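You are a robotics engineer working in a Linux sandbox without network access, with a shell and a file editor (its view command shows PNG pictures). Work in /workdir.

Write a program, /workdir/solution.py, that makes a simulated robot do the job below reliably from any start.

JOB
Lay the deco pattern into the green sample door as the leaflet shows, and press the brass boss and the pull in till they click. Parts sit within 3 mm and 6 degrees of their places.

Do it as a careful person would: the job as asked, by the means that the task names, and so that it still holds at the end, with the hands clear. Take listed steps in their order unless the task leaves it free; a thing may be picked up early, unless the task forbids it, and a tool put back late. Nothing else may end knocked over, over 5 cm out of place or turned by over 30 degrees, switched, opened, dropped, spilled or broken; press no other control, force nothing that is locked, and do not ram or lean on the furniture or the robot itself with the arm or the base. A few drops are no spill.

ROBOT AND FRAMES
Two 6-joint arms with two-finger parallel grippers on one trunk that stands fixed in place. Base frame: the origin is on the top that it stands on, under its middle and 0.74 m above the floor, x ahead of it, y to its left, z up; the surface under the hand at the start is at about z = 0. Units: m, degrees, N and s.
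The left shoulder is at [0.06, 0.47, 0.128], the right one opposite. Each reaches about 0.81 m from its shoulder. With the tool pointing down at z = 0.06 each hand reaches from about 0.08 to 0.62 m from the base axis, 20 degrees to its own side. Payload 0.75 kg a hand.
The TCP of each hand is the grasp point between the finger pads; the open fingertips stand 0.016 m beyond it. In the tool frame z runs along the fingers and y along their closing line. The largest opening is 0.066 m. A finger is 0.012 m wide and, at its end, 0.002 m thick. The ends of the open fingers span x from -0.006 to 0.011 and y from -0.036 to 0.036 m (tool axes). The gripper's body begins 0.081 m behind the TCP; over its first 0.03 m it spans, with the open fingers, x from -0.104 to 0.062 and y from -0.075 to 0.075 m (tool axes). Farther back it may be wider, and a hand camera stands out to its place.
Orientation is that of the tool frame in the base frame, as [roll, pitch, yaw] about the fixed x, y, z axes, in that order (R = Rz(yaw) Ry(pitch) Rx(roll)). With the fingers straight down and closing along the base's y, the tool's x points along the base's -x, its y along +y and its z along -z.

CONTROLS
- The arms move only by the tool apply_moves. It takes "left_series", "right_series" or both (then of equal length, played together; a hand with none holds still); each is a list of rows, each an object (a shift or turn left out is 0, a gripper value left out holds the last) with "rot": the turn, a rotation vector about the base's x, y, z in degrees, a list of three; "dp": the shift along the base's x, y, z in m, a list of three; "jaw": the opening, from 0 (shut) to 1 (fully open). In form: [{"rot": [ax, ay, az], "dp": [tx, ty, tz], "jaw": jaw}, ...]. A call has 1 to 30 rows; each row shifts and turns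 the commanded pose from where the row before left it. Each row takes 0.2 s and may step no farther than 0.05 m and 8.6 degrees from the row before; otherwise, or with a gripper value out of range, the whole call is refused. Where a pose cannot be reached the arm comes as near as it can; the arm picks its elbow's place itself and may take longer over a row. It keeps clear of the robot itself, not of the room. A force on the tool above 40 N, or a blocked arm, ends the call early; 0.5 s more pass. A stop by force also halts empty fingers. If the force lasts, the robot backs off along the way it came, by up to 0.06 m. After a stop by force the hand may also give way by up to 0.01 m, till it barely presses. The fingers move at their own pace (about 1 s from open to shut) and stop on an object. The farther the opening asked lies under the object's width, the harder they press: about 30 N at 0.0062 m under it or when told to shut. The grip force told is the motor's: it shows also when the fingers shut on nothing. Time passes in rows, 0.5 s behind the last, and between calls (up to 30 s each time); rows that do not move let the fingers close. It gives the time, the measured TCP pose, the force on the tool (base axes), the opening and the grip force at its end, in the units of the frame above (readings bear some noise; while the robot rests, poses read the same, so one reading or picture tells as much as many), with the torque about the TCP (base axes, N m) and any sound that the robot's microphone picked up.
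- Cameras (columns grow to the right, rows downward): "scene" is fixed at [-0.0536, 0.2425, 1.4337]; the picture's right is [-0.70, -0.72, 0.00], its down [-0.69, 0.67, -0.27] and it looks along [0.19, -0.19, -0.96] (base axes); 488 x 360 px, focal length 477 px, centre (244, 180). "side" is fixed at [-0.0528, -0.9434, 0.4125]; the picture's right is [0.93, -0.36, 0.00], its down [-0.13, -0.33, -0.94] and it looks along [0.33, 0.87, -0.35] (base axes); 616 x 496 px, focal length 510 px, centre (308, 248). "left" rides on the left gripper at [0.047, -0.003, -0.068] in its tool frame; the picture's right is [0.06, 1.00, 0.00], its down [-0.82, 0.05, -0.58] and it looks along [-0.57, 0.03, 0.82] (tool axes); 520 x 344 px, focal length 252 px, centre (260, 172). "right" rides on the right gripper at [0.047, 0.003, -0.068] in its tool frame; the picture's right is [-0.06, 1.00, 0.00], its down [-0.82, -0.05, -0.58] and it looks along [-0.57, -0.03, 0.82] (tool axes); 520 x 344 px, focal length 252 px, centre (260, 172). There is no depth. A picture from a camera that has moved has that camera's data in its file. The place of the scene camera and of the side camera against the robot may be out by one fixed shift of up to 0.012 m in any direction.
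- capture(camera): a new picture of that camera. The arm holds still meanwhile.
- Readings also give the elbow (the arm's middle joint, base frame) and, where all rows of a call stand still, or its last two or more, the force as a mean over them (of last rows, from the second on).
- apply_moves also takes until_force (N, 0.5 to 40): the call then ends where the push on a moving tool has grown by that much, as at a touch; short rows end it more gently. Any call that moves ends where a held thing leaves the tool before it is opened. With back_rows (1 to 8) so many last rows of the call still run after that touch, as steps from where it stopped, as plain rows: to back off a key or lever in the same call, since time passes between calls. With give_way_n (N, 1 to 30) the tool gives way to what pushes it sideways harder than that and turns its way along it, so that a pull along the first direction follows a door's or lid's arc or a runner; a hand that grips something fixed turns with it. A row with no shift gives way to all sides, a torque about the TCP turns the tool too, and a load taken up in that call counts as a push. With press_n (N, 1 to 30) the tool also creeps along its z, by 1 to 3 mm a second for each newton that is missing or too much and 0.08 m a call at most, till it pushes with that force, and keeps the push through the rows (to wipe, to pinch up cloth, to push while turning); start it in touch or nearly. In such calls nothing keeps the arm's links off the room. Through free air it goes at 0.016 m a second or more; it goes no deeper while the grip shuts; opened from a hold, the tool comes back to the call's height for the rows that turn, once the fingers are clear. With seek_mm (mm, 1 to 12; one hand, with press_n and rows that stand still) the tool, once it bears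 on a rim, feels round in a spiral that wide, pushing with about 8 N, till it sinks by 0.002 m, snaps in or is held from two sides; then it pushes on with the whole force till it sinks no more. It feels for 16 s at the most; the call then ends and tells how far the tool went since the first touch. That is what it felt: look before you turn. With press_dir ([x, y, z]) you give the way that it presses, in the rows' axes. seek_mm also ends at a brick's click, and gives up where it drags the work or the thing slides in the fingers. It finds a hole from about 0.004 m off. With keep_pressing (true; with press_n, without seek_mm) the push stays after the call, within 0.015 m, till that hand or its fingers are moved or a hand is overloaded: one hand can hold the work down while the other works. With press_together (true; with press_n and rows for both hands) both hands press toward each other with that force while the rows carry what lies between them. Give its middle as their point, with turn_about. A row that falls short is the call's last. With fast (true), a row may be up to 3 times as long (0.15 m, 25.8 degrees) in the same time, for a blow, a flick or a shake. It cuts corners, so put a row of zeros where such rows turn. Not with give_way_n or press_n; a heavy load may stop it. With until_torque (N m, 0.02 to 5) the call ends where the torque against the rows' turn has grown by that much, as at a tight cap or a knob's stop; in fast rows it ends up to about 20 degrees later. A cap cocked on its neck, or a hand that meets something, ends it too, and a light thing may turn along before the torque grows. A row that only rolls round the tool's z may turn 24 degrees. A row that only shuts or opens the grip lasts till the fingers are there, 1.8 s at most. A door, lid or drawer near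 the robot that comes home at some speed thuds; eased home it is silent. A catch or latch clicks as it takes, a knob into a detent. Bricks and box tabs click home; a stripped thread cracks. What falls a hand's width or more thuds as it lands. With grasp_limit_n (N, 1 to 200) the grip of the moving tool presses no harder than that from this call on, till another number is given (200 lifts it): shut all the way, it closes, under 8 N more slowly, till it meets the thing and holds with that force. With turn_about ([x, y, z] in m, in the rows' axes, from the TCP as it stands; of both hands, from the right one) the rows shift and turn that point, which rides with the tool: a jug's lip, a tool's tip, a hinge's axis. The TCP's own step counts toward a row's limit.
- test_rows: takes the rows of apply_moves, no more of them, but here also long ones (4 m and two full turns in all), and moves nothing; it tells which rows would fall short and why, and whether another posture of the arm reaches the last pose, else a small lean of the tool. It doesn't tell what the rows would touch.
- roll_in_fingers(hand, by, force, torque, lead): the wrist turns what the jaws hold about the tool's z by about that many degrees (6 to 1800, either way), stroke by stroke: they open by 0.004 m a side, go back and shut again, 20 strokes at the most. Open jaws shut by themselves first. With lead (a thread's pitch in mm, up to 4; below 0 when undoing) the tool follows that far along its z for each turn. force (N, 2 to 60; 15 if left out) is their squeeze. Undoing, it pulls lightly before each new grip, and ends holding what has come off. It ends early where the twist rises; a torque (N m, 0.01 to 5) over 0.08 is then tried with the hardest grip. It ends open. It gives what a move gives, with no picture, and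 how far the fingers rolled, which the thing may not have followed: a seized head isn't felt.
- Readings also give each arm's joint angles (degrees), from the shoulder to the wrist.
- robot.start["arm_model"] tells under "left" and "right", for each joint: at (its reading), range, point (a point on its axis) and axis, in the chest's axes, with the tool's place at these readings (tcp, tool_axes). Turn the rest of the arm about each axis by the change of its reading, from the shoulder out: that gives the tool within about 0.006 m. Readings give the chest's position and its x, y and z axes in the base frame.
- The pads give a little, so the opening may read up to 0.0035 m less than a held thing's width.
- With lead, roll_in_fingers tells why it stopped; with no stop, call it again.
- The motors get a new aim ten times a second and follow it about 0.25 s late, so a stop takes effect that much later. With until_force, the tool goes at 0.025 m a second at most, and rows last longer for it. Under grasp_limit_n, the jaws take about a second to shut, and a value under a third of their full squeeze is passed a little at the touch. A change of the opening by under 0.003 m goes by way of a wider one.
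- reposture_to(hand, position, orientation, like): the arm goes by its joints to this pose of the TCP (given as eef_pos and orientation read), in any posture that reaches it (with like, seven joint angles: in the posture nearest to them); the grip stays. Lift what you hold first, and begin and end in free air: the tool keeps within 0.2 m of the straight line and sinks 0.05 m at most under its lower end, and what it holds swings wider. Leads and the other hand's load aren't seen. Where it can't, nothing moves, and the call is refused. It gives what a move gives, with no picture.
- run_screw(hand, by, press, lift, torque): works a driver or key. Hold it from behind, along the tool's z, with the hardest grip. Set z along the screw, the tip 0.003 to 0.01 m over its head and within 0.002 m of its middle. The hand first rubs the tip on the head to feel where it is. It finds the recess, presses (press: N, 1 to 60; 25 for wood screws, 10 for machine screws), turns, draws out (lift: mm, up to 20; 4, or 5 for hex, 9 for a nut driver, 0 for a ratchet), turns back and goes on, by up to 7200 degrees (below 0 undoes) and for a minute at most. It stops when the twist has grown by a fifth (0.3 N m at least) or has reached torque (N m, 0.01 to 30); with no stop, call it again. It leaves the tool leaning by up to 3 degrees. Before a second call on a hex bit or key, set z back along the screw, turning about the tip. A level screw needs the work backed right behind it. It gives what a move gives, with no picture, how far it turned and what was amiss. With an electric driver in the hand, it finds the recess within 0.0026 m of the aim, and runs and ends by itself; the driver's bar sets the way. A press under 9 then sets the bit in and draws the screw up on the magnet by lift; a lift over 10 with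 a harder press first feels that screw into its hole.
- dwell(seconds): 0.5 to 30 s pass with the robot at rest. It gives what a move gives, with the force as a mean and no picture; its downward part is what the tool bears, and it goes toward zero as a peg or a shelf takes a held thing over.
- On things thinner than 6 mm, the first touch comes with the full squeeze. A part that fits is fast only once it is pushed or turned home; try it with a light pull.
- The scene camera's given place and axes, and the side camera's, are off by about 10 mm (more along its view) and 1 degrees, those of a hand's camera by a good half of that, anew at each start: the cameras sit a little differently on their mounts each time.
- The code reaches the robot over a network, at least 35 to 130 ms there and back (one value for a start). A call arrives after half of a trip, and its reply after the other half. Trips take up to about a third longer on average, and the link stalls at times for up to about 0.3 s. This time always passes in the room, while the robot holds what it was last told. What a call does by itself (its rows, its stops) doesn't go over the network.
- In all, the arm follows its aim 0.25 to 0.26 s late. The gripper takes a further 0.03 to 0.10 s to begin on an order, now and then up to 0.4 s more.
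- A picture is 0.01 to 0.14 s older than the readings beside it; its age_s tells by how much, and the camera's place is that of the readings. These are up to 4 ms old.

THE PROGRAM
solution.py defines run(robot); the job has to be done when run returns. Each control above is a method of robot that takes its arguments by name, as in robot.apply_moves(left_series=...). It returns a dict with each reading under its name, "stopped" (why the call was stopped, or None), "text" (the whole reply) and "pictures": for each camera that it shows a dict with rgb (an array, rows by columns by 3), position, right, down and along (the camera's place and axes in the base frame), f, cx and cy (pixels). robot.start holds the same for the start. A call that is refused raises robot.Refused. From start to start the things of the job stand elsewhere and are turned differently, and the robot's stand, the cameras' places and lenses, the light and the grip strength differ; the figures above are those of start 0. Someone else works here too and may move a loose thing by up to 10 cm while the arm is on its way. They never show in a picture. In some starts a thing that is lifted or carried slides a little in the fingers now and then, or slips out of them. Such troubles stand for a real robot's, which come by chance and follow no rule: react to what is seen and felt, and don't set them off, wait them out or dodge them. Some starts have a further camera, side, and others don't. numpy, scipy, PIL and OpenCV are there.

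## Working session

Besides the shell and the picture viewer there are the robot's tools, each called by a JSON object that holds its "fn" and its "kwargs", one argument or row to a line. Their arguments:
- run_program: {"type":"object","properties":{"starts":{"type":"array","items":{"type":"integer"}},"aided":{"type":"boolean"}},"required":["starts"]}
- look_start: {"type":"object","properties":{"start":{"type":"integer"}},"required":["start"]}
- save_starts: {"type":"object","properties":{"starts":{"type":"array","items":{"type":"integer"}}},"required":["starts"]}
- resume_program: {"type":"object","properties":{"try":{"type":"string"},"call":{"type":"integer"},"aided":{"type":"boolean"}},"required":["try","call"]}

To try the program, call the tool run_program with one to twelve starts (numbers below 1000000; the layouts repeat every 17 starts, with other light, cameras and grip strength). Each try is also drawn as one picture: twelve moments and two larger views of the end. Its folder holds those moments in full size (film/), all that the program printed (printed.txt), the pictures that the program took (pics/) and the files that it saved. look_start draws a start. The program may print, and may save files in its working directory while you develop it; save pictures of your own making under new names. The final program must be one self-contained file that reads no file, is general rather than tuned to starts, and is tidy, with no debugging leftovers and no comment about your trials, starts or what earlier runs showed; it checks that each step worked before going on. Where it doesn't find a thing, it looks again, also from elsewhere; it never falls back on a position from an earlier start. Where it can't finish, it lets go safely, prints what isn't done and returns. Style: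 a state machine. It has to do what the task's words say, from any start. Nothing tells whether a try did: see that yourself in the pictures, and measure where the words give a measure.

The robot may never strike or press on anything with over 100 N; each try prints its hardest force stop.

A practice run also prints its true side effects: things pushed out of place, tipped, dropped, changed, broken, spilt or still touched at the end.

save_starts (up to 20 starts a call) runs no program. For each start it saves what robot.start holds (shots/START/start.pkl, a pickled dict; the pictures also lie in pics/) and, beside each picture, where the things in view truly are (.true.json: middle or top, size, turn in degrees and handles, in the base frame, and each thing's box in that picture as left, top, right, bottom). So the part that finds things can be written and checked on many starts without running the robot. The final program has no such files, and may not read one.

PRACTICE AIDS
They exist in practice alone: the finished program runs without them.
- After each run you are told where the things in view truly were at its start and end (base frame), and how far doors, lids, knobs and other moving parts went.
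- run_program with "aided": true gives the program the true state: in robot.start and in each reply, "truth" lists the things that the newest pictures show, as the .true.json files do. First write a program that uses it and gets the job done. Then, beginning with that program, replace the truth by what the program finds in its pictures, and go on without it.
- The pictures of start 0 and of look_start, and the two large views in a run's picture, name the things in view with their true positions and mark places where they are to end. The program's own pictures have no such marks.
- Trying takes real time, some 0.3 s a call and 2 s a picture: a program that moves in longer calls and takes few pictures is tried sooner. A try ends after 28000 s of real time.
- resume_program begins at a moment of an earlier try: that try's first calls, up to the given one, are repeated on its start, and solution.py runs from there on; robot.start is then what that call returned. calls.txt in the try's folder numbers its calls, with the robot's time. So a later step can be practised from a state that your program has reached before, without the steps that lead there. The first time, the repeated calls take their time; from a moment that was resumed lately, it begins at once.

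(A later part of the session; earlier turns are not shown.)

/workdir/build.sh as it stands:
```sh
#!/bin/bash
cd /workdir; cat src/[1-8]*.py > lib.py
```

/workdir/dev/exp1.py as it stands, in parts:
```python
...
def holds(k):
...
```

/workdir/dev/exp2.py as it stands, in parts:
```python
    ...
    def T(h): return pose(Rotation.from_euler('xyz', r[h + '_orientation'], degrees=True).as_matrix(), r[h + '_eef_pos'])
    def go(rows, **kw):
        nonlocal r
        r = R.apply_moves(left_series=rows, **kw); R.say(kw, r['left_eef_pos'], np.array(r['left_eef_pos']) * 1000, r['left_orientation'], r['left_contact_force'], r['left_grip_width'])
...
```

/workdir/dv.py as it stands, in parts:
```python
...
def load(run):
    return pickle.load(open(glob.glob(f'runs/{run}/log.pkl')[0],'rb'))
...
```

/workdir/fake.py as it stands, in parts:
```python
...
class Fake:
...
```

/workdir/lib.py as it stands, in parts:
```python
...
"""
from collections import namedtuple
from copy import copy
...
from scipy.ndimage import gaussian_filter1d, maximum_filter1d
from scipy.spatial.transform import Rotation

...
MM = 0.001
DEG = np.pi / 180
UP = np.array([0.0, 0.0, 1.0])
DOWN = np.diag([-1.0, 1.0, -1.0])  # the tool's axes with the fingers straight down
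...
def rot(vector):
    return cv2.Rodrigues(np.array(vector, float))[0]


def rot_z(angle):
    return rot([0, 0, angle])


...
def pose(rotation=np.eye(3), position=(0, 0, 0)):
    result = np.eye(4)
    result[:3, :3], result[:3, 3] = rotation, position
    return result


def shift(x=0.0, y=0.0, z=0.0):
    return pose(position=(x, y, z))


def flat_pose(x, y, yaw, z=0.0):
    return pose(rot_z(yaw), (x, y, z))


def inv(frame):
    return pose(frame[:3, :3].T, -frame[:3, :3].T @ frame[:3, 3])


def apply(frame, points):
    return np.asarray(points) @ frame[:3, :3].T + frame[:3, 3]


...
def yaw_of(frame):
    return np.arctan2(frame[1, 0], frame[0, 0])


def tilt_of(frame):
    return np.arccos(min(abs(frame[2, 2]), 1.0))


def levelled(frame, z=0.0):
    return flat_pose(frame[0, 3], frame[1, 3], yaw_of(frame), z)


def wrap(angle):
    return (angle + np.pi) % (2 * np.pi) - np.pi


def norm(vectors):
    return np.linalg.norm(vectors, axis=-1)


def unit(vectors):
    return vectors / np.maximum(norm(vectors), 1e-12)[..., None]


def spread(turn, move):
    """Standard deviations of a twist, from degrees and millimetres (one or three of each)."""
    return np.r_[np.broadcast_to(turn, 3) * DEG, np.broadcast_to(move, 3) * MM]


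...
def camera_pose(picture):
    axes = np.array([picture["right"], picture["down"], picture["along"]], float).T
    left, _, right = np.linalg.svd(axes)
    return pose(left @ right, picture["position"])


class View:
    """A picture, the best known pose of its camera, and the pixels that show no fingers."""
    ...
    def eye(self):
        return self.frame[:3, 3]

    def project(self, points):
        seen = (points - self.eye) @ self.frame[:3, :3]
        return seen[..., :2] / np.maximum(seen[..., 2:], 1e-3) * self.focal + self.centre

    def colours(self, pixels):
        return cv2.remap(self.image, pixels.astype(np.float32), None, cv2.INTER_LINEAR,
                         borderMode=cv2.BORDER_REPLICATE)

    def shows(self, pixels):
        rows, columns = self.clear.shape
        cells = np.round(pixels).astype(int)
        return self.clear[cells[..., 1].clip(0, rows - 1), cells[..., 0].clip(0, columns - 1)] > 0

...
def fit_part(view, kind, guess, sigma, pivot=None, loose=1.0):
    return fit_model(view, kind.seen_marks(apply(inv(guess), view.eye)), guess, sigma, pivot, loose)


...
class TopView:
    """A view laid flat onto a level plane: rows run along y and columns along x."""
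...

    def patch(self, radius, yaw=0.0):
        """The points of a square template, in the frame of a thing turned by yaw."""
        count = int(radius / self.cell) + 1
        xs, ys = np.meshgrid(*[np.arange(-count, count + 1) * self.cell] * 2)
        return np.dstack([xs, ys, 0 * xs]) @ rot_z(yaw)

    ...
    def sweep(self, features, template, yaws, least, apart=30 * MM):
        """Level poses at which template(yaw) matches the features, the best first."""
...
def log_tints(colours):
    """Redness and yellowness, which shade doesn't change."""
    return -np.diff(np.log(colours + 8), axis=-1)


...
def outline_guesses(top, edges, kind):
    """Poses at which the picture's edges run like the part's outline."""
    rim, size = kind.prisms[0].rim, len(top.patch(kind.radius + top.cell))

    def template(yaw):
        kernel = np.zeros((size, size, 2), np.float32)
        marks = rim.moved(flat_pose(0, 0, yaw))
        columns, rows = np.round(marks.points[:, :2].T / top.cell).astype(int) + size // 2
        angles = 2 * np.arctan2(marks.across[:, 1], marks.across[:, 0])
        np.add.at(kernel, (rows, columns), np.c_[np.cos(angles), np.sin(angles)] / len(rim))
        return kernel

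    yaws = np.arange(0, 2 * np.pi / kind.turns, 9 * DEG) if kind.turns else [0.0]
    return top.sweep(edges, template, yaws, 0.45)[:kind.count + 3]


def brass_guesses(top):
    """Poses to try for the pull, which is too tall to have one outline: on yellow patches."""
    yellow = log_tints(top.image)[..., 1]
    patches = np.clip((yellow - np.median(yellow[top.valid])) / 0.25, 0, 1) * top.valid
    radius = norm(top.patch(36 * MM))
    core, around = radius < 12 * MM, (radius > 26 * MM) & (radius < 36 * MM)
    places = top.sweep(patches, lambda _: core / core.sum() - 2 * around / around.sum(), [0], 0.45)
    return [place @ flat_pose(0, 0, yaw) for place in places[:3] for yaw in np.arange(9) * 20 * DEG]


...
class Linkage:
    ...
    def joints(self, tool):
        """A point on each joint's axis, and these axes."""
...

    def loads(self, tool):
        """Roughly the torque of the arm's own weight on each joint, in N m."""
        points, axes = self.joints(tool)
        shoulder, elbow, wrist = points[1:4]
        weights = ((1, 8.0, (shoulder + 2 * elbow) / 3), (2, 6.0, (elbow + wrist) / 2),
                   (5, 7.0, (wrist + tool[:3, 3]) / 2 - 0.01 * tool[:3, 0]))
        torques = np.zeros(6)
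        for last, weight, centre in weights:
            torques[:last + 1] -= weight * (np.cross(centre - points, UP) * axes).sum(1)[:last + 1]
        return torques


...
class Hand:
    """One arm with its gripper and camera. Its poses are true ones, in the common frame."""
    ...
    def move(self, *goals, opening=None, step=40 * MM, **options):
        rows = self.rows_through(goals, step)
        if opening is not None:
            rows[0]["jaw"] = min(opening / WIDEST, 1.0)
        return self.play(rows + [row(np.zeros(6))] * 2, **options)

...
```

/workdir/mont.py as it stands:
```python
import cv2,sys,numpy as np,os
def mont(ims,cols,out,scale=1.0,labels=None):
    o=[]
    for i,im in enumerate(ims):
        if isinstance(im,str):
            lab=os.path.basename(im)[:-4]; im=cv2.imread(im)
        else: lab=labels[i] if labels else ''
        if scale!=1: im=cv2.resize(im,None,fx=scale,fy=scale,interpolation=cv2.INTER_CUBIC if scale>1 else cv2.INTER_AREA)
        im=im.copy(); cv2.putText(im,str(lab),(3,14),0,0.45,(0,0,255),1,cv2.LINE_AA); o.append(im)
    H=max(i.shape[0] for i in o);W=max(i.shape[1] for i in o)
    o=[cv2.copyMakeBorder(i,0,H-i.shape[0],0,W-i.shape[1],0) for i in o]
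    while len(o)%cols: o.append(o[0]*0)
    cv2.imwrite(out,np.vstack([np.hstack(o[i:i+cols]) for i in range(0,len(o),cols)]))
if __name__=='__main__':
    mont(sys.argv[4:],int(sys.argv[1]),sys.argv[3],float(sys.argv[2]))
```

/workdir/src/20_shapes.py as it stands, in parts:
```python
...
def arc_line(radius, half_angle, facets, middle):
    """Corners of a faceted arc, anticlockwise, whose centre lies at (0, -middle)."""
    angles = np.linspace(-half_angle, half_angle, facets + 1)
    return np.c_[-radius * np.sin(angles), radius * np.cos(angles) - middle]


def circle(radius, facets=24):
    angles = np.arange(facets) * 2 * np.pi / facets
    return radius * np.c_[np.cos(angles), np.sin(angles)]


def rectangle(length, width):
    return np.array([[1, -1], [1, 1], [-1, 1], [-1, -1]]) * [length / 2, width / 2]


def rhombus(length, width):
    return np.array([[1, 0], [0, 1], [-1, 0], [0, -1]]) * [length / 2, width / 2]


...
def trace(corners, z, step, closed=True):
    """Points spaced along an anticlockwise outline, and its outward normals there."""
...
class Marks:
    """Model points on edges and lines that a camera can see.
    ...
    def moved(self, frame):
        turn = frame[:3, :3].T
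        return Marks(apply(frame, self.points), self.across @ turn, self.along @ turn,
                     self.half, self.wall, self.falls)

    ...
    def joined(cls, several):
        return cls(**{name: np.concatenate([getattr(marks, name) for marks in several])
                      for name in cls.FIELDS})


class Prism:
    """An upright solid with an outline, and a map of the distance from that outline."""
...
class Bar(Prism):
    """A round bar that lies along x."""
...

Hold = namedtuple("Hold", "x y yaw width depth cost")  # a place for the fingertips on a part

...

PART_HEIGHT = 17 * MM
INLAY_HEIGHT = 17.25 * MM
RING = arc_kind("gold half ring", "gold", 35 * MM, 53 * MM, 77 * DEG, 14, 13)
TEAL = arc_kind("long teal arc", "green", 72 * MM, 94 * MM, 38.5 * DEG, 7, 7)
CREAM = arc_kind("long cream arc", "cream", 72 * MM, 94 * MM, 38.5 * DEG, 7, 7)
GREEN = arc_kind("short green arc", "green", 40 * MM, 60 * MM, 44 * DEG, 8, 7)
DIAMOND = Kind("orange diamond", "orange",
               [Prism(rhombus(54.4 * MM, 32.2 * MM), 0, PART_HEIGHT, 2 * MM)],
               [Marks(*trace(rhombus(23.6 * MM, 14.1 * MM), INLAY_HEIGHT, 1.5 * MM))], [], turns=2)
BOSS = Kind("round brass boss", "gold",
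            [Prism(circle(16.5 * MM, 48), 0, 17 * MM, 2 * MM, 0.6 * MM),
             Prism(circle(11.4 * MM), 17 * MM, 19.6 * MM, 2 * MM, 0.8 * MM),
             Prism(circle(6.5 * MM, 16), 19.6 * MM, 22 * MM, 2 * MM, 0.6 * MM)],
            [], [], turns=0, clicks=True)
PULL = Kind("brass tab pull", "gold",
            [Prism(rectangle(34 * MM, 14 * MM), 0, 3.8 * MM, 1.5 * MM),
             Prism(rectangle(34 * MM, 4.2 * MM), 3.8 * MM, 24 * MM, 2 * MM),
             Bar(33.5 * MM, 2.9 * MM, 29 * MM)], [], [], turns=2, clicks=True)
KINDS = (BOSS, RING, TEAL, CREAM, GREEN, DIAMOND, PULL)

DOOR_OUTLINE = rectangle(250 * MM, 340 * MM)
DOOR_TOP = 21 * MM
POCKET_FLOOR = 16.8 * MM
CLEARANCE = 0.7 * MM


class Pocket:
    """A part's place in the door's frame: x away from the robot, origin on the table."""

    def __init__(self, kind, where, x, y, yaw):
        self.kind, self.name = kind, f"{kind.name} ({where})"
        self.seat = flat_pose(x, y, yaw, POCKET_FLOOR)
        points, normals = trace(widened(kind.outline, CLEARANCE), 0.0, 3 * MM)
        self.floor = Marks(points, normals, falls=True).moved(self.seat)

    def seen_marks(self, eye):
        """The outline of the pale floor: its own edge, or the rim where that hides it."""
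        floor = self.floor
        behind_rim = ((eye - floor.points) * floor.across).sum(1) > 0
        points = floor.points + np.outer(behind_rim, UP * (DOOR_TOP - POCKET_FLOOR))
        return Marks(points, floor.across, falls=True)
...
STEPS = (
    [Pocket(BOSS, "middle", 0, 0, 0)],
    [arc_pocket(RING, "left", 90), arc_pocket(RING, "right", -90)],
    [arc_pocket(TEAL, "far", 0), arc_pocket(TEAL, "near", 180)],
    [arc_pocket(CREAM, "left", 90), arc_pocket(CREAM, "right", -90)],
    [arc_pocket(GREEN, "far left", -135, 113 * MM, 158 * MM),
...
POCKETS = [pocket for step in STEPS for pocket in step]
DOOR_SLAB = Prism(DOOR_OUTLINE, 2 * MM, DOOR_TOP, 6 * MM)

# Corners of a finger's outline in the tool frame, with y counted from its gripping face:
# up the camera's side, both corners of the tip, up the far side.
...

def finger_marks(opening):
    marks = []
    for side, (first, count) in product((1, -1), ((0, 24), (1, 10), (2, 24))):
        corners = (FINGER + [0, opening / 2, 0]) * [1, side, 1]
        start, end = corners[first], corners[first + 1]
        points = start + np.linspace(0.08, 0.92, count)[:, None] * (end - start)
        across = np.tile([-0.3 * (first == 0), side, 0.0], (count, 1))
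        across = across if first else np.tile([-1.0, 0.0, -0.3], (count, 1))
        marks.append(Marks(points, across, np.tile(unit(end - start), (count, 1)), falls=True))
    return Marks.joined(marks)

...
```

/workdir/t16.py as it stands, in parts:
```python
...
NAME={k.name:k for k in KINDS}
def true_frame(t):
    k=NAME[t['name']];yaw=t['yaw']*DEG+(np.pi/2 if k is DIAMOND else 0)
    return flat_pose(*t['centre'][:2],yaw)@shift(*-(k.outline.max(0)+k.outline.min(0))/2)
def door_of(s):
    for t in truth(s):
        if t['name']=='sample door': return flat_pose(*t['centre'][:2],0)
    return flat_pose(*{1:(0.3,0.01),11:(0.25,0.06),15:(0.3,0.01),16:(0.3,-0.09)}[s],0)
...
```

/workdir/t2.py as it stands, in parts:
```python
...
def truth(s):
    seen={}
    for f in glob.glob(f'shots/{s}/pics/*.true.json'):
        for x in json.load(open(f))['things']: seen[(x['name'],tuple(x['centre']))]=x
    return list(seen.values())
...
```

View /workdir/v/a.png

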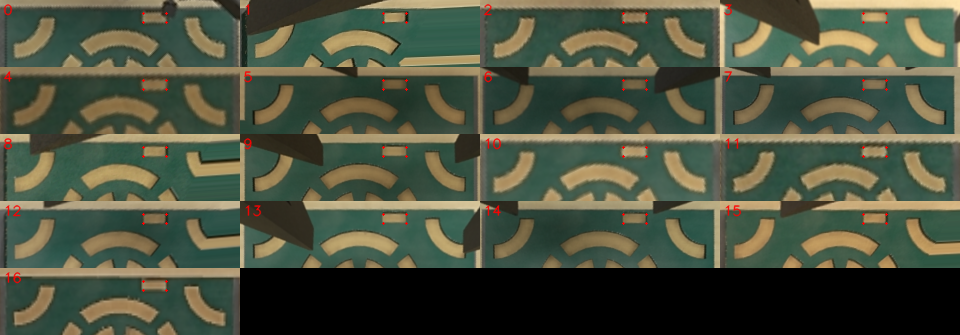

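```bash
cd /workdir && python - <<'E'
import re
s=open('src/20_shapes.py').read()
a=s.index('Hold = namedtuple');b=s.index('DOOR_OUTLINE =')
new='''PART_HEIGHT = 17 * MM
INLAY_HEIGHT = 17.25 * MM
LEANS = np.array([0, 10, -10, 20, -20, 28, -28, 35, -35]) * DEG

# Corners of a finger's outline in the tool frame, with y counted from its gripping face:
# up the camera's side, both corners of the tip, up the far side.
FINGER = np.array([[12.93, 14.23, -14], [7.14, 0.12, 16], [-2.88, -0.12, 15.08],
                   [-13.71, 2.92, -14.92]]) * MM
TIP = np.array([2.1, 0.0, 16.0]) * MM  # midway between the fingertips
WIDEST = 66 * MM


class Kind:
    """One sort of part. Its frame lies in its underside, with x along its length.

    `tints` bounds how much redder and yellower than the table it looks. `places` lists where
    the fingertips may take it, as (x, y, z, yaw, cost), and `width` is its thickness there.
    `turns` tells in how many ways it fits its pocket, and is 0 for a round part.
    """

    def __init__(self, name, tints, prisms, places, width, lines=(), turns=1, clicks=False):
        self.name, self.tints, self.prisms, self.lines = name, tints, prisms, lines
        self.width, self.turns, self.clicks = width, turns, clicks
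        self.outline = prisms[0].outline
        self.height = prisms[-1].high
        self.radius = max(norm(prism.outline).max() for prism in prisms)
        self.symmetries = np.array([flat_pose(0, 0, 2 * np.pi * way / (turns or 12))
                                    for way in range(turns or 12)])
        # A hold is a pose of the tool in the part's frame, leaning about the closing line.
        self.holds = np.array([
            pose(rot_z(yaw) @ rot([0, lean, 0]) @ DOWN, (x, y, z + 4 * MM * abs(lean))) @ shift(*-TIP)
            for (x, y, z, yaw, _), lean in product(places, LEANS)])
        self.hold_costs = np.array([place[-1] + lean ** 2 * (4 if lean > 0 else 7)
                                    for place, lean in product(places, LEANS)])

    def distance(self, points):
        return self.prisms[0].distance(points)

    def hides(self, points, eye, margin):
        return np.any([prism.hides(points, eye, margin) for prism in self.prisms], axis=0)

    def seen_marks(self, eye):
        marks = list(self.lines)
        for prism in self.prisms:
            own = prism.seen_marks(eye)
            hidden = [other.hides(own.points, eye, -0.6 * MM) for other in self.prisms
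                      if other is not prism or not isinstance(prism, Bar)]
            marks.append(own[~np.any(hidden, axis=0)])
        return Marks.joined(marks)


def inlay_marks(line):
    """A thin line on a part's top, and its two square ends."""
    marks = [Marks(*trace(line, INLAY_HEIGHT, 2.5 * MM, False), half=0.75 * MM)]
    for end, before in ((line[0], line[1]), (line[-1], line[-2])):
        out = np.r_[unit(end - before), 0.0]
        row = np.outer(np.linspace(-0.3, 0.3, 5) * MM, np.cross(UP, out))
        marks.append(Marks(np.r_[end, INLAY_HEIGHT] + row, np.tile(out, (5, 1))))
    return marks


def arc_kind(name, tints, inner, outer, half_angle, facets, inlay_facets, grip_angles):
    """An arc is taken off its middle, so that the camera sees the nearer end."""
    middle = (inner + outer) / 2
    outline = np.vstack([arc_line(outer, half_angle, facets, middle),
                         arc_line(inner, half_angle, facets, middle)[::-1]])
    lines = []
    for radius in (middle - 3.5 * MM, middle + 3.6 * MM):
        lines += inlay_marks(arc_line(radius, half_angle - 3 * MM / radius, inlay_facets, middle))
    places = [(-middle * np.sin(side * angle), middle * (np.cos(angle) - 1), 9.5 * MM,
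               side * angle + np.pi * (side < 0), 2.0 * rank)
              for rank, angle in enumerate(np.array(grip_angles) * DEG) for side in (1, -1)]
    kind = Kind(name, tints, [Prism(outline, 0, PART_HEIGHT, 2.5 * MM, 0.9 * MM)], places,
                outer - inner, lines)
    kind.middle = middle
    return kind


RING = arc_kind("gold half ring", [(-0.03, 0.14), (0.08, 1)],
                35 * MM, 53 * MM, 77 * DEG, 14, 13, (16.5, 38.5))
TEAL = arc_kind("long teal arc", [(-2, -0.105), (-1, 0.05)],
                72 * MM, 94 * MM, 38.5 * DEG, 7, 7, (11, 22))
CREAM = arc_kind("long cream arc", [(-0.105, 0.01), (-1, 0.02)],
                 72 * MM, 94 * MM, 38.5 * DEG, 7, 7, (11, 22))
GREEN = arc_kind("short green arc", [(-2, -0.06), (-1, 0.2)],
                 40 * MM, 60 * MM, 44 * DEG, 8, 7, (5.5, 27.5))
DIAMOND = Kind("orange diamond", [(0.04, 1), (-0.15, 0.35)],
               [Prism(rhombus(54.4 * MM, 32.2 * MM), 0, PART_HEIGHT, 2 * MM)],
               [(0, 0, 9.5 * MM, yaw * DEG, 0) for yaw in (30.6, -30.6, 149.4, -149.4)], 27.7 * MM,
               [Marks(*trace(rhombus(23.6 * MM, 14.1 * MM), INLAY_HEIGHT, 1.5 * MM))], turns=2)
BOSS = Kind("round brass boss", [(-0.03, 0.2), (0.12, 1)],
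            [Prism(circle(16.5 * MM, 48), 0, 17 * MM, 2 * MM, 0.6 * MM),
             Prism(circle(11.4 * MM), 17 * MM, 19.6 * MM, 2 * MM, 0.8 * MM),
             Prism(circle(6.5 * MM, 16), 19.6 * MM, 22 * MM, 2 * MM, 0.6 * MM)],
            [(0, 0, 10 * MM, yaw * DEG, 0) for yaw in range(0, 360, 30)], 33 * MM,
            turns=0, clicks=True)
PULL = Kind("brass tab pull", [(-0.03, 0.3), (0.12, 1)],
            [Prism(rectangle(34 * MM, 14 * MM), 0, 3.8 * MM, 1.5 * MM),
             Prism(rectangle(34 * MM, 4.2 * MM), 3.8 * MM, 24 * MM, 2 * MM),
             Bar(33.5 * MM, 2.9 * MM, 29 * MM)],
            [(0, 0, 12 * MM, yaw, 0) for yaw in (0, np.pi)], 5 * MM, turns=2, clicks=True)
KINDS = (RING, TEAL, CREAM, GREEN, DIAMOND, BOSS, PULL)

'''
s=s[:a]+new+s[b:]
a=s.rindex('# Corners of a finger');b=s.index('\n\ndef finger_marks')
s=s[:a].rstrip()+'\n'+s[b:]
s=re.sub(r'for _k in KINDS.*\n','',s)
open('src/20_shapes.py','w').write(s)

s=open('src/40_kin.py').read()
s=s.replace('''    def loads(self, tool):''','''    def turned(self, tool, angles):
        """The pose after each joint has turned by its angle."""
        points, axes = self.joints(tool)
        for point, axis, angle in zip(points[::-1], axes[::-1], angles[::-1]):
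            tool = pose(rot(angle * axis), point) @ shift(*-point) @ tool
        return tool

    def strain(self, tools, easy_reach):
        """How awkward poses are: 0 for easy ones, infinite for those beyond the arm's limits."""
        along = tools[..., :3, 2]
        span = tools[..., :3, 3] - self.hand * along - self.shoulder
        reach, stretched = norm(span), self.upper + self.fore
        outward = unit(span * [1, 1, 0])
        slope = np.arcsin(span[..., 2] / reach) - np.arccos(np.minimum(reach / stretched, 1))
        forearm = np.cos(slope)[..., None] * outward + np.sin(slope)[..., None] * UP
        pitch_axis = unit(np.cross(forearm, along))
        bend, swivel, roll = (np.arccos((a * b).sum(-1).clip(-1, 1)) / DEG for a, b in (
            (forearm, along), (pitch_axis, np.cross(UP, outward)), (pitch_axis, tools[..., :3, 1])))
        within = ((reach < stretched - 5 * MM) & (reach > 0.12) & (bend > 15) & (bend < 118)
                  & (swivel < 80) & (roll < 162) & (outward[..., 0] > -0.8))
        cost = (np.maximum(reach - easy_reach, 0) / 0.03) ** 2 + (roll / 150) ** 4 + (swivel / 60) ** 2
        return np.where(within, cost, np.inf)

    def loads(self, tool):''')
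open('src/40_kin.py','w').write(s.rstrip()+'\n')
E
cat > src/36_parts.py <<'E'


def log_tints(colours):
    """Redness and yellowness, which shade doesn't change."""
    return -np.diff(np.log(colours + 8), axis=-1)


def colour_suits(view, kind, frame):
    """Whether what lies there has the part's colour, judged against the table round about."""
    xs, ys = np.meshgrid(*[np.linspace(-1, 1, 61) * (kind.radius + 30 * MM)] * 2)
    points = np.c_[xs.ravel(), ys.ravel(), np.full(xs.size, PART_HEIGHT)]
    outside = kind.distance(points)
    pixels = view.project(apply(frame, points))
    tints, shown = log_tints(view.colours(pixels[None])[0]), view.shows(pixels)
    inner, outer = shown & (outside < -2 * MM), shown & (outside > 15 * MM) & (outside < 35 * MM)
    if not inner.any() or not outer.any():
        return False
    tint = np.median(tints[inner], 0) - np.median(tints[outer], 0)
    return all(low < value < high for value, (low, high) in zip(tint, kind.tints))


def outline_guesses(top, edges, kind):
    """Poses at which the picture's edges run like the part's outline."""
    rim, size = kind.prisms[0].rim, len(top.patch(kind.radius + top.cell))

    def template(yaw):
        kernel = np.zeros((size, size, 2), np.float32)
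        marks = rim.moved(flat_pose(0, 0, yaw))
        columns, rows = np.round(marks.points[:, :2].T / top.cell).astype(int) + size // 2
        angles = 2 * np.arctan2(marks.across[:, 1], marks.across[:, 0])
        np.add.at(kernel, (rows, columns), np.c_[np.cos(angles), np.sin(angles)] / len(rim))
        return kernel

    yaws = np.arange(0, 2 * np.pi / kind.turns, 9 * DEG) if kind.turns else [0.0]
    return top.sweep(edges, template, yaws, 0.47)[:8]


def brass_guesses(top):
    """Poses to try for the pull, which is too tall to have one outline: on yellow patches."""
    yellow = log_tints(top.image)[..., 1]
    patches = np.clip((yellow - np.median(yellow[top.valid])) / 0.25, 0, 1) * top.valid
    radius = norm(top.patch(36 * MM))
    core, around = radius < 12 * MM, (radius > 26 * MM) & (radius < 36 * MM)
    places = top.sweep(patches, lambda _: core / core.sum() - 2 * around / around.sum(), [0], 0.45)
    return [place @ flat_pose(0, 0, yaw) for place in places[:4] for yaw in np.arange(9) * 20 * DEG]


# merit: how much a sighting counts, by how well, how near and how whole the part was seen.
Part = namedtuple("Part", "kind frame merit", defaults=[1.0])


def overlap(one, other):
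    """Whether two parts claim the same place."""
    if norm(one.frame[:2, 3] - other.frame[:2, 3]) > one.kind.radius + other.kind.radius:
        return False
    small, large = sorted((one, other), key=lambda part: part.kind.radius)
    points = apply(inv(large.frame) @ small.frame, small.kind.prisms[0].rim.points)
    return (large.kind.distance(points) < 5 * MM).mean() > 0.25


def find_parts(view, free, kinds=KINDS):
    """The parts that lie on the table below a camera, where free(points) holds."""
    reach = 1.25 * view.eye[2]
    top = TopView(view, PART_HEIGHT, view.eye[:2] - reach, view.eye[:2] + reach, 2.5 * MM)
    top.keep(free(top.points) & (norm(top.points[..., :2] - view.eye[:2]) < reach))
    if not top.valid.any():
        return []
    edges, guesses, found, sure = top.edges(), {}, [], []
    for kind in kinds:
        shape = TEAL if kind is CREAM else kind
        if shape not in guesses:
            guesses[shape] = brass_guesses(top) if kind is PULL else outline_guesses(top, edges, shape)
        for guess in guesses[shape]:
            taken = any(overlap(Part(kind, guess), part) for part in sure)
            if taken or not colour_suits(view, kind, guess):
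                continue
            fit = fit_part(view, kind, guess, spread([0.3, 0.3, 6], [3, 3, 2]))
            whole = fit.count / len(kind.seen_marks(apply(inv(guess), view.eye)))
            if fit.quality > 0.5 and whole > 0.7:
                nearness = min(0.35 / norm(view.eye - guess[:3, 3]), 2)
                found.append(Part(kind, levelled(fit.frame), (fit.quality - 0.48) * whole ** 3 * nearness))
                if fit.quality > 0.75:
                    sure.append(found[-1])
    return apart(sorted(found, key=lambda part: -part.merit))


def apart(parts):
    """Those of the parts that overlap none before them."""
    kept = []
    for part in parts:
        if not any(overlap(part, other) for other in kept):
            kept.append(part)
    return kept


def find_leaflet(views, door):
    """The middle of the leaflet's foot edge: where something pale begins beyond the door."""
    low, high = door[:2, 3] + [0.14, -0.55], door[:2, 3] + [0.6, 0.55]
    paleness, seen = 0, 0
    for view in views:
        whole = TopView(view, 0, view.eye[:2] - 0.3, view.eye[:2] + 0.3, 10 * MM)
        table = np.percentile(log_tints(whole.image).sum(2)[whole.valid], 70)
        top = TopView(view, 0, low, high, 4 * MM)
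        paleness += np.clip((table - log_tints(top.image).sum(2)) / 0.06 - 1.5, -1, 1) * top.valid
        seen += top.valid

    def template(yaw):
        x, y, _ = top.patch(0.27, yaw).transpose(2, 0, 1)
        board = (x > 0) & (x < 0.04) & (abs(y) < LEAFLET_WIDTH / 2)
        around = (x > -0.03) & (x < 0.04) & (abs(y) < LEAFLET_WIDTH / 2 + 0.04) & ~board
        return (board / board.sum() - around / around.sum()) / 2

    yaws = np.arange(-20, 21, 2) * DEG
    return next(iter(top.sweep(paleness / np.maximum(seen, 1), template, yaws, 0.3)), None)
E
python - <<'E'
s=open('/workdir/src/35_search.py').read()
s=s.replace('''    def patch(self''','''    def keep(self, wanted):
        """Cut it down to the wanted cells."""
        self.valid &= wanted
        left, top, width, height = cv2.boundingRect(self.valid.astype(np.uint8))
        box = np.s_[top:top + height, left:left + width]
        self.points, self.valid, self.image = self.points[box], self.valid[box], self.image[box]

    def patch(self''')
open('/workdir/src/35_search.py','w').write(s)
s=open('/workdir/src/20_shapes.py').read()
s=s.replace('''DOOR_SLAB = Prism(DOOR_OUTLINE, 2 * MM, DOOR_TOP, 6 * MM)
''','''DOOR_SLAB = Prism(DOOR_OUTLINE, 2 * MM, DOOR_TOP, 6 * MM)
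LEAFLET_WIDTH, LEAFLET_HEIGHT, LEAFLET_LEAN = 0.42, 0.27, 27 * DEG
''')
open('/workdir/src/20_shapes.py','w').write(s)
E
cat > src/55_room.py <<'E'


# ------------------------------------------------------------------------- planning

BODY = np.array(list(product(np.linspace(-0.104, 0.062, 4), np.linspace(-0.075, 0.075, 4),
                             (-0.081, -0.14))) + [(0.06, 0, -0.05)])  # of the gripper, with its camera
SPARE = 20 * MM  # how much wider than a part the fingers open to take it


def finger_points(opening):
    return np.array([(x, side * (opening / 2 + thick), z) for side in (1, -1) for xs, thick, z in (
        ((-3 * MM, 7 * MM), 2 * MM, 16 * MM), ((-7 * MM, 9 * MM), 6 * MM, 6 * MM),
        ((-14 * MM, 13 * MM), 14 * MM, -14 * MM)) for x in xs])


def at_poses(frames, points):
    """The points as they lie at each of many poses."""
    return np.swapaxes(frames[..., :3, :3] @ points.T, -1, -2) + frames[..., None, :3, 3]


class Room:
    """What is known of the things on the table."""

    def __init__(self, hands):
        self.shoulders = [hand.linkage.shoulder for hand in hands]
        self.door = self.leaflet = None
        self.seated = {}  # {pocket: its part's pose in the door's frame}
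        self.sightings = []

    def loose(self):
        """The parts believed to lie about, the surest first."""
        def support(part):
            return sum(other.merit for other in self.sightings
                       if other.kind is part.kind and overlap(part, other))

        ranked = apart(sorted(self.sightings, key=lambda part: (-support(part), -part.merit)))
        wanted = Counter(pocket.kind for pocket in POCKETS if pocket not in self.seated)
        parts = []
        for part in ranked:
            if wanted[part.kind] > 0:
                wanted[part.kind] -= 1
                parts.append(part)
        return parts

    def forget(self, part):
        self.sightings = [other for other in self.sightings if not overlap(part, other)]

    def fixture_gap(self, points):
        """How far points are from the robot's own feet and from the leaflet."""
        z = points[..., 2]
        gaps = [norm(points[..., :2]) - np.where(z < 0.13, 0.05, 0.03)]
        for shoulder in self.shoulders:
            radius = norm(points[..., :2] - shoulder[:2])
            gaps += [np.maximum(radius - 0.065, z - 0.17), np.maximum(radius - 0.095, z - 0.01)]
        if self.leaflet is not None:
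            x, y, _ = np.moveaxis(apply(inv(self.leaflet), points), -1, 0)
            gaps.append(np.max([z * np.sin(LEAFLET_LEAN) - x * np.cos(LEAFLET_LEAN),
                                abs(y) - LEAFLET_WIDTH / 2, z - LEAFLET_HEIGHT], axis=0))
        return np.min(gaps, axis=0)

    def gap(self, points, parts=()):
        """How far points are from the fixtures, the door and these parts."""
        gap = self.fixture_gap(points)
        solids = [(DOOR_SLAB, DOOR_TOP, self.door)]
        solids += [(part.kind, part.kind.height, part.frame) for part in parts]
        for solid, height, frame in solids:
            local = apply(inv(frame), points)
            gap = np.minimum(gap, np.maximum(solid.distance(local), local[..., 2] - height))
        return gap

    def is_open_table(self, points):
        level = points * [1, 1, 0]
        return (self.gap(level) > 0) & (points[..., 0] > -0.1) & (abs(points[..., 1]) < 0.72)

    def hand_gap(self, tools, opening, parts=()):
        body = at_poses(tools, BODY)
        body_gap = np.minimum(self.gap(body, parts), body[..., 2]).min(-1) - 8 * MM
        return np.minimum(body_gap, self.gap(at_poses(tools, finger_points(opening)), parts).min(-1))

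    def hold_costs(self, hand, kind, frames, parts, easy_reach):
        """For each of a part's poses and each hold: how bad it is for this hand."""
        tools = frames[:, None] @ kind.holds
        costs = hand.linkage.strain(inv(hand.base) @ tools, easy_reach)
        possible = np.isfinite(costs)
        gaps = self.hand_gap(tools[possible], kind.width + SPARE, parts)
        costs[possible] += np.where(gaps > 1 * MM, (np.maximum(12 * MM - gaps, 0) / (6 * MM)) ** 2, np.inf)
        return costs


# A way to move a part: with which hand and hold, to which pose, and into which pocket (if any).
Plan = namedtuple("Plan", "cost part hand hold goal pocket")
FETCH_REACH, FINE_REACH = 0.555, 0.525  # up to where the arm is steady enough for either


class Planner:
    def __init__(self, hands, room):
        self.hands, self.room = hands, room
        self.failed = []  # plans whose hold turned out not to work

    def fetch_costs(self, hand, part, others):
        kind = part.kind
        costs = self.room.hold_costs(hand, kind, part.frame[None], others, FETCH_REACH)[0]
        for plan in self.failed:
            if plan.hand is hand and overlap(plan.part, part):
                miss = part.frame @ kind.holds - plan.part.frame @ plan.hold
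                costs += 6 * (abs(miss).max((1, 2)) < 0.1)
        return costs + kind.hold_costs

    def seat_costs(self, hand, pocket):
        seats = self.room.door @ pocket.seat @ pocket.kind.symmetries
        return seats, self.room.hold_costs(hand, pocket.kind, seats, (), FINE_REACH)

    def direct(self, part, pocket, others):
        """The best way to take a part and put it into a pocket without letting go."""
        plans = []
        for hand in self.hands:
            seats, costs = self.seat_costs(hand, pocket)
            costs = costs + self.fetch_costs(hand, part, others)
            seat, hold = np.unravel_index(costs.argmin(), costs.shape)
            plans.append(Plan(costs[seat, hold], part, hand, part.kind.holds[hold], seats[seat], pocket))
        return min(plans, key=lambda plan: plan.cost)

    def relay(self, part, pocket, others):
        """The best way to set a part down on the table where it can be taken in a better hold."""
        kind, room = part.kind, self.room
        spots = np.array(list(product(np.arange(0.1, 0.56, 0.03), np.arange(-0.45, 0.46, 0.03), [0])))
        around = spots[:, None] + np.insert(circle(kind.radius, 12), 2, 0, axis=1)
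        spots = spots[(room.gap(around, others).min(1) > 20 * MM) & (room.gap(spots, others) > 30 * MM)]
        yaws = np.arange(0, 2 * np.pi / kind.turns, 30 * DEG) if kind.turns else [0.0]
        frames = np.array([flat_pose(x, y, yaw) for (x, y, _), yaw in product(spots, yaws)])
        there = [room.hold_costs(hand, kind, frames, (), FETCH_REACH) for hand in self.hands]
        onward = np.min([(costs + kind.hold_costs + self.seat_costs(hand, pocket)[1].min(0)).min(1)
                         for hand, costs in zip(self.hands, there)], axis=0)
        onward += norm(frames[:, :2, 3] - part.frame[:2, 3])
        plans = []
        for hand, costs in zip(self.hands, there):
            fetch = self.fetch_costs(hand, part, others)
            for turn in kind.symmetries:
                alike = abs((turn @ kind.holds)[:, None] - kind.holds).max((2, 3)).argmin(1)
                total = costs[:, alike] + fetch + onward[:, None] + RELAY_COST
                spot, hold = np.unravel_index(total.argmin(), total.shape)
                plans.append(Plan(total[spot, hold], part, hand, kind.holds[hold], frames[spot] @ turn, None))
        return min(plans, key=lambda plan: plan.cost)

    def best(self, pockets, loose):
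        """Share out the parts among these pockets, and plan the easiest move."""
        parts = [part for part in loose if part.kind is pockets[0].kind]
        others = [[other for other in loose if other is not part] for part in parts]
        plans = [[self.direct(part, pocket, rest) for pocket in pockets]
                 for part, rest in zip(parts, others)]
        costs = np.array([[min(plan.cost, 20) + 0.1 * norm(plan.goal[:2, 3] - plan.part.frame[:2, 3])
                           for plan in line] for line in plans])
        part, pocket = min(zip(*linear_sum_assignment(costs)), key=lambda pair: costs[pair])
        plan = plans[part][pocket]
        if plan.cost > RELAY_COST + 3:
            plan = min(plan, self.relay(parts[part], pockets[pocket], others[part]),
                       key=lambda plan: plan.cost)
        return plan


RELAY_COST = 4.0
E
sed -i 's/^from collections import namedtuple/from collections import Counter, namedtuple/; s/^from scipy.spatial.transform/from scipy.optimize import linear_sum_assignment\nfrom scipy.spatial.transform/' src/10_head.py
./build.sh
cat > t22.py <<'E'
import os;os.environ['OMP_NUM_THREADS']='1'
from dv import *
from lib import *
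from t2 import truth
from t16 import NAME,true_frame,door_of
from fake import Fake
import time,sys
R=Fake(0);hands=[Hand(R,s) for s in('left','right')]
def exact(s):
    if os.path.exists(f'/tmp/exact{s}.pkl'): return pickle.load(open(f'/tmp/exact{s}.pkl','rb'))
    st=pickle.load(open(f'shots/{s}/start.pkl','rb'));pic=st['pictures']['scene'];v=View(pic,camera_pose(pic));out=[]
    for t in truth(s):
        if t['name'] in NAME:
            k=NAME[t['name']];G=true_frame(t);c=shift(*(k.outline.max(0)+k.outline.min(0))/2)
            a=max((0,np.pi),key=lambda a:fit_part(v,k,G@c@flat_pose(0,0,a)@inv(c),spread([.1,.1,2],[12,12,1])).quality) if hasattr(k,'middle') else 0
            out.append((k.name,G@c@flat_pose(0,0,a)@inv(c)))
    pickle.dump(out,open(f'/tmp/exact{s}.pkl','wb'));return out
for s in range(17):
    room=Room(hands);room.door=door_of(s);lf=[t for t in truth(s) if t['name']=='leaflet']
    room.leaflet=flat_pose(*lf[0]['centre'][:2],(lf[0]['yaw']+90)*DEG)@shift(-.0965) if lf else flat_pose(.6,0,0)
    room.sightings=[Part(NAME[n],G) for n,G in exact(s)];P=Planner(hands,room);o=[];t0=time.time()
    for step in STEPS:
        for _ in range(8):
            op=[p for p in step if p not in room.seated];loose=room.loose()
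            if not op or not any(p.kind is op[0].kind for p in loose):break
            pl=P.best(op,loose);k=pl.part.kind
            if not np.isfinite(pl.cost):o.append(f'{k.name} IMPOSSIBLE {pl.part.frame[:2,3].round(2)}');room.forget(pl.part);continue
            lean=tilt_of(pl.hold)/DEG*np.sign(pl.hold[2,0]);re=[norm((T@pl.hold@shift(z=-.1997))[:3,3]-pl.hand.linkage.shoulder) for T in(pl.part.frame,pl.goal)]
            if pl.cost>4.5:o.append(f"{k.name.split()[-2]}{k.name.split()[-1]} {pl.hand.side[0]} c{pl.cost:.0f} l{lean:.0f} r{re[0]:.2f}/{re[1]:.2f}"+('' if pl.pocket else f' RELAY{pl.part.frame[:2,3].round(2)}>{pl.goal[:2,3].round(2)}'))
            room.forget(pl.part)
            if pl.pocket:room.seated[pl.pocket]=pl.pocket.seat
            else:room.sightings.append(Part(k,pl.goal))
    print(s,round(time.time()-t0,1),'; '.join(o))
E
python t22.py
```

```text
0 0.3 
1 0.3 
2 0.3 
3 0.3 tabpull r c6 l-35 r0.59/0.47
4 0.3 
5 1.3 greenarc r c5 l-35 r0.57/0.53; short green arc IMPOSSIBLE [ 0.11 -0.36]
6 0.1 
7 0.1 
8 0.2 
9 0.2 
10 0.2 
11 0.2 
12 0.2 
13 0.2 greenarc l c6 l-20 r0.31/0.33
14 0.2 
15 0.2 
16 0.2 
```

```bash
cd /workdir && cat > t23.py <<'E'
exec(open('t22.py').read().split('for s in range(17)')[0])
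np.set_printoptions(precision=1,suppress=True,linewidth=170)
for s in range(17):
  room=Room(hands);room.door=door_of(s)
  for n,G in exact(s):
    for h in hands:
      d=norm(G[:2,3]-h.linkage.shoulder[:2])
      if d<.17:
        k=NAME[n];T=G@k.holds;a=np.arctan2(*(G[:2,3]-h.linkage.shoulder[:2])[::-1])
        g=room.hand_gap(T,k.width+SPARE)/MM;st=h.linkage.strain(T,.555)
        print(s,n,h.side,round(d,3),'yaw to radial',round(wrap(yaw_of(G)-a)/DEG),'best gap',g[np.isfinite(st)].max().round(1))
        if s==5: print(g.reshape(-1,9));print(st.reshape(-1,9))
E
python t23.py; python - <<'E'
import sys;sys.path.insert(0,'/workdir')
from dv import *
st=pickle.load(open('/workdir/shots/5/start.pkl','rb'))
a=st['pictures']['side']['rgb'][...,::-1];b=st['pictures']['scene']['rgb'][...,::-1]
cv2.imwrite('/workdir/v/a.png',np.hstack([a,cv2.resize(b,(int(b.shape[1]*a.shape[0]/b.shape[0]),a.shape[0]))]))
E
```

```text
0 long teal arc right 0.152 yaw to radial 100 best gap 17.9
2 long teal arc left 0.167 yaw to radial -111 best gap 27.4
2 short green arc right 0.162 yaw to radial -97 best gap 22.5
3 orange diamond left 0.147 yaw to radial 64 best gap 31.9
3 orange diamond right 0.167 yaw to radial 36 best gap 40.1
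5 short green arc right 0.162 yaw to radial -145 best gap 36.8
[[-36.2 -42.8 -22.8 -43.3  -4.6 -41.9  12.4 -43.5  24.8]
 [  3.6  21.3 -22.6  36.8 -41.   32.1 -56.9  22.5 -68.5]
 [  0.9   3.6   1.3   0.5   7.2   1.   16.2   0.5  24.8]
 [  4.4  22.1 -21.8  35.5 -41.   32.1 -56.9  22.5 -71.5]]
[[0.8 0.5 1.1 0.4 1.3 0.5 inf 0.6 inf]
 [0.  0.  0.  0.  0.2 0.  inf 0.  inf]
 [0.5 0.3 0.7 0.3 1.  0.4 1.2 0.6 1.3]
 [0.  0.  0.  0.  inf 0.  inf 0.  inf]]
5 short green arc right 0.12 yaw to radial 115 best gap -16.5
[[-41.3 -45.3 -37.9 -41.6 -39.7 -36.2 -31.1 -41.9 -25.7]
 [-28.4 -34.9 -32.8 -33.4 -35.4 -26.  -33.  -16.5 -29.7]
 [-58.2 -64.3 -41.1 -56.5 -20.4 -52.6  -2.2 -58.   14.6]
 [-27.6 -31.  -33.6 -33.9 -31.8 -31.6 -28.9 -28.6 -25.7]]
[[0.4 0.2 0.8 0.2 1.1 0.3 1.3 0.3 1.4]
 [0.1 0.  0.2 0.1 0.6 0.1 0.9 0.1 1.2]
 [1.  0.7 1.3 inf inf inf inf inf inf]
 [0.2 0.1 0.5 0.1 0.9 0.2 1.1 0.2 1.3]]
5 round brass boss left 0.168 yaw to radial -24 best gap 41.9
[[ 21.   38.7  -5.   37.3 -28.4  18.8 -44.5   2.  -56.1]
 [ 33.9  41.9   7.8  37.3 -15.7  18.8 -32.    5.6 -44.2]
 [  6.   23.  -18.3  37.3 -37.8  18.8 -47.    2.  -48.3]
 [  5.9   9.5   6.1  17.1   6.2  25.8   6.2  23.    6. ]
 [ 21.5  18.7  18.7  19.2  18.7  18.6  20.6  19.4  19.5]
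 [-12.6  -9.1 -11.8 -13.   -4.6 -12.3   5.9 -12.9  17.8]
 [-24.9 -39.8  -6.6 -56.3  14.4 -57.6  32.7 -59.5  25.3]
 [-12.1 -32.1   6.2 -56.3  27.3 -66.6  35.  -61.3  25.3]
 [-35.2 -45.  -19.7 -48.5  -0.3 -48.2  17.2 -48.3  25.3]
 [  7.3   5.6   6.2   6.8   5.6   5.6   7.9   7.1  13.4]
 [ 19.7  19.6  18.7  18.7  19.5  19.3  19.2  22.   18.7]
 [ -1.1   9.9 -11.5  24.1 -12.2  32.1 -13.   23.  -12.7]]
[[0.  0.  0.  0.  0.1 0.  inf 0.  inf]
 [0.  0.  0.  0.  0.  0.  inf 0.  inf]
 [0.  0.  0.  0.  0.2 0.  0.6 0.  inf]
 [0.  0.  0.2 0.1 0.5 0.1 0.8 0.1 1.1]
 [0.2 0.1 0.4 0.2 0.7 0.3 1.  0.3 1.2]
 [0.5 0.3 0.8 0.3 1.1 0.4 1.2 0.5 1.4]
 [1.2 0.9 inf 0.6 inf inf inf inf inf]
 [inf inf inf inf inf inf inf inf inf]
 [0.8 0.5 1.1 0.4 1.3 0.5 inf inf inf]
 [0.3 0.2 0.6 0.2 0.9 0.3 1.1 0.4 1.3]
 [0.1 0.1 0.3 0.1 0.6 0.2 0.9 0.2 1.2]
 [0.  0.  0.1 0.1 0.4 0.1 0.7 0.1 1.1]]
8 orange diamond right 0.145 yaw to radial -102 best gap 22.8
9 long cream arc right 0.164 yaw to radial -27 best gap 36.8
11 gold half ring left 0.157 yaw to radial -109 best gap 18.3
11 short green arc left 0.161 yaw to radial -111 best gap 24.4
11 short green arc right 0.166 yaw to radial -92 best gap 22.5
12 gold half ring right 0.168 yaw to radial -4 best gap 36.8
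15 orange diamond left 0.163 yaw to radial 110 best gap 33.0
16 orange diamond left 0.148 yaw to radial 118 best gap 37.5
```

View /workdir/v/a.png

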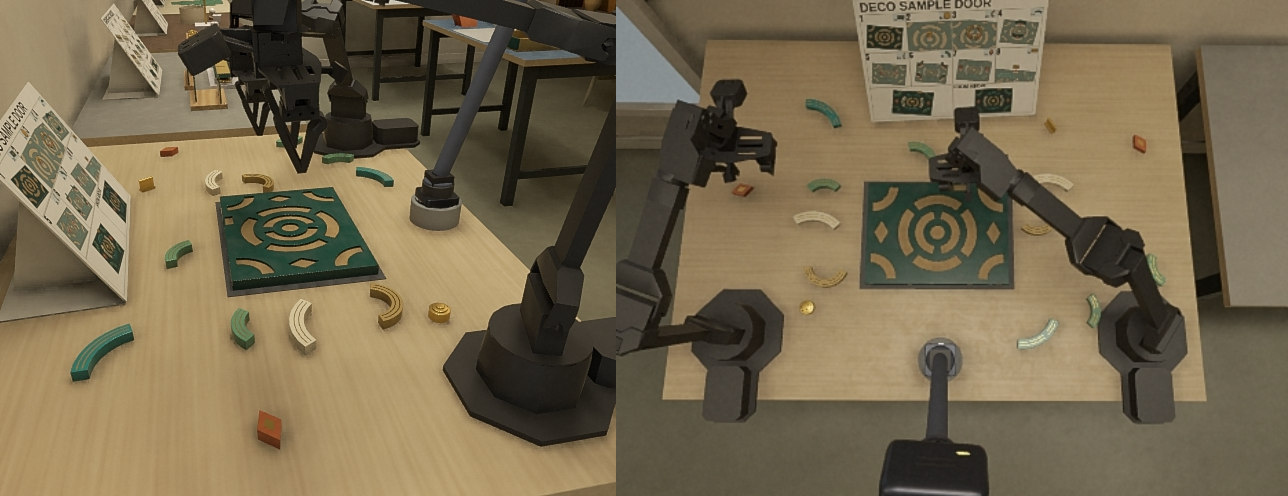

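```bash
cd /workdir && python - <<'E'
s=open('src/20_shapes.py').read()
s=s.replace('''LEANS = np.array([0, 10, -10, 20, -20, 28, -28, 35, -35]) * DEG
''','''LEANS = np.array([0, 10, -10, 20, -20, 28, -28, 35, -35]) * DEG
SWAYS = np.array([0, 8, -8, 15, -15]) * DEG
''')
s=s.replace('''                                    for place, lean in product(places, LEANS)])
''','''                                    for place, lean in product(places, LEANS)])
        # To fetch it the tool may also sway sideways: the shutting fingers set the part straight.
        self.fetches = np.array([[
            pose(rot(sway * np.cross(UP, hold[:3, 1])), apply(hold, TIP)) @ shift(*-apply(hold, TIP)) @ hold
            for sway in SWAYS] for hold in self.holds])
''')
open('src/20_shapes.py','w').write(s)
s=open('src/55_room.py').read()
s=s.replace('''            gaps += [np.maximum(radius - 0.065, z - 0.17), np.maximum(radius - 0.095, z - 0.01)]
''','''            gaps += [np.maximum(radius - wide, z - high)
                     for wide, high in ((0.092, 0.008), (0.066, 0.075), (0.04, 0.17))]
''')
s=s.replace('''    def hold_costs(self, hand, kind, frames, parts, easy_reach):
        """For each of a part's poses and each hold: how bad it is for this hand."""
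        tools = frames[:, None] @ kind.holds
''','''    def costs(self, hand, kind, tools, parts, easy_reach):
        """How bad it is for a hand to be at each of these poses, open for a part."""
''')
a=s.index('# A way to move a part')
s=s[:a]+'''# A way to move a part. `fetch` and `hold` are the tool's poses in the part's frame, before and
# after the fingers shut. Without a pocket, the goal is a place on the table.
Plan = namedtuple("Plan", "cost part hand fetch hold goal pocket")
FETCH_REACH, FINE_REACH = 0.555, 0.525  # up to where the arm is steady enough for either
RELAY_COST = 4.0


class Planner:
    """Chooses the part, the hand and the hold."""

    def __init__(self, hands, room):
        self.hands, self.room = hands, room
        self.failed = []  # plans that didn't work

    def fetches(self, hand, part, others):
        """For each hold, the best pose to fetch the part in, and its cost."""
        kind, tools = part.kind, part.frame @ part.kind.fetches
        costs = self.room.costs(hand, kind, tools, others, FETCH_REACH) + (SWAYS / (8 * DEG)) ** 2
        for plan in self.failed:
            if plan.hand is hand and overlap(plan.part, part):
                costs += 3 * (abs(tools - plan.part.frame @ plan.fetch).max((2, 3)) < 0.2)
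        return kind.fetches[np.arange(len(costs)), costs.argmin(1)], costs.min(1) + kind.hold_costs

    def seats(self, hand, pocket):
        """The ways in which a part fits a pocket, and their costs in each hold."""
        kind = pocket.kind
        seats = self.room.door @ pocket.seat @ kind.symmetries
        return seats, self.room.costs(hand, kind, seats[:, None] @ kind.holds, (), FINE_REACH)

    def direct(self, part, pocket, others):
        """The best way to take a part and put it into a pocket without letting go."""
        plans = []
        for hand in self.hands:
            fetches, fetch_costs = self.fetches(hand, part, others)
            seats, costs = self.seats(hand, pocket)
            seat, hold = np.unravel_index((costs + fetch_costs).argmin(), costs.shape)
            plans.append(Plan(costs[seat, hold] + fetch_costs[hold], part, hand, fetches[hold],
                              part.kind.holds[hold], seats[seat], pocket))
        return min(plans, key=lambda plan: plan.cost)

    def relay(self, part, pocket, others):
        """The best way to set a part down on the table where it can be taken in a better hold."""
        kind, room = part.kind, self.room
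        spots = np.array(list(product(np.arange(0.1, 0.56, 0.04), np.arange(-0.48, 0.5, 0.04), [0])))
        around = spots[:, None] + np.insert(circle(kind.radius, 12), 2, 0, axis=1)
        spots = spots[(room.gap(around, others).min(1) > 15 * MM) & (room.gap(spots, others) > 30 * MM)]
        frames = np.array([flat_pose(x, y, yaw * DEG)
                           for (x, y, _), yaw in product(spots, range(0, 360, 30))])
        there = [room.costs(hand, kind, frames[:, None] @ kind.holds, (), FETCH_REACH)
                 for hand in self.hands]
        onward = np.min([(costs + kind.hold_costs + self.seats(hand, pocket)[1].min(0)).min(1)
                         for hand, costs in zip(self.hands, there)], axis=0)
        onward += RELAY_COST + norm(frames[:, :2, 3] - part.frame[:2, 3])
        plans = []
        for hand, costs in zip(self.hands, there):
            fetches, fetch_costs = self.fetches(hand, part, others)
            total = fetch_costs + costs + onward[:, None]
            spot, hold = np.unravel_index(total.argmin(), total.shape)
            plans.append(Plan(total[spot, hold], part, hand, fetches[hold], kind.holds[hold],
                              frames[spot], None))
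        return min(plans, key=lambda plan: plan.cost)

    def best(self, pockets, loose):
        """Share out the parts among these pockets, and plan the easiest move."""
        parts = [part for part in loose if part.kind is pockets[0].kind]
        others = [[other for other in loose if other is not part] for part in parts]
        plans = [[self.direct(part, pocket, rest) for pocket in pockets]
                 for part, rest in zip(parts, others)]
        costs = np.array([[min(plan.cost, 20) + norm(plan.goal[:2, 3] - plan.part.frame[:2, 3])
                           for plan in line] for line in plans])
        part, pocket = min(zip(*linear_sum_assignment(costs)), key=lambda pair: costs[pair])
        plan = plans[part][pocket]
        if plan.cost > RELAY_COST + 4:
            plan = min(plan, self.relay(parts[part], pockets[pocket], others[part]),
                       key=lambda plan: plan.cost)
        return plan
'''
open('src/55_room.py','w').write(s)
E
./build.sh; sed -i "s/if pl.cost>4.5/if pl.cost>3.5/; s/ l{lean:.0f}/ l{lean:.0f} s{norm(rot_vector((inv(pl.fetch)@pl.hold)[:3,:3]))\/DEG:.0f}/; s/(T@pl.hold@shift(z=-.1997))/(T@shift(z=-.1997))/; s/for T in(pl.part.frame,pl.goal)/for T in(pl.part.frame@pl.fetch,pl.goal@pl.hold)/" t22.py; python t22.py
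```

```text
0 0.3 
1 0.3 
2 0.3 
3 0.3 tabpull r c5 l-28 s8 r0.59/0.49
4 0.3 
5 0.3 greenarc l c4 l-10 s8 r0.59/0.38; greenarc r c5 l35 s0 r0.21/0.37
6 0.3 greenarc l c4 l-20 s8 r0.33/0.45
7 0.3 tealarc l c4 l-10 s8 r0.41/0.55
8 0.3 greenarc l c4 l20 s0 r0.45/0.54
9 0.3 
10 0.3 tabpull r c4 l35 s0 r0.57/0.51
11 0.3 
12 0.3 
13 0.3 
14 0.3 
15 0.3 
16 0.3 
```

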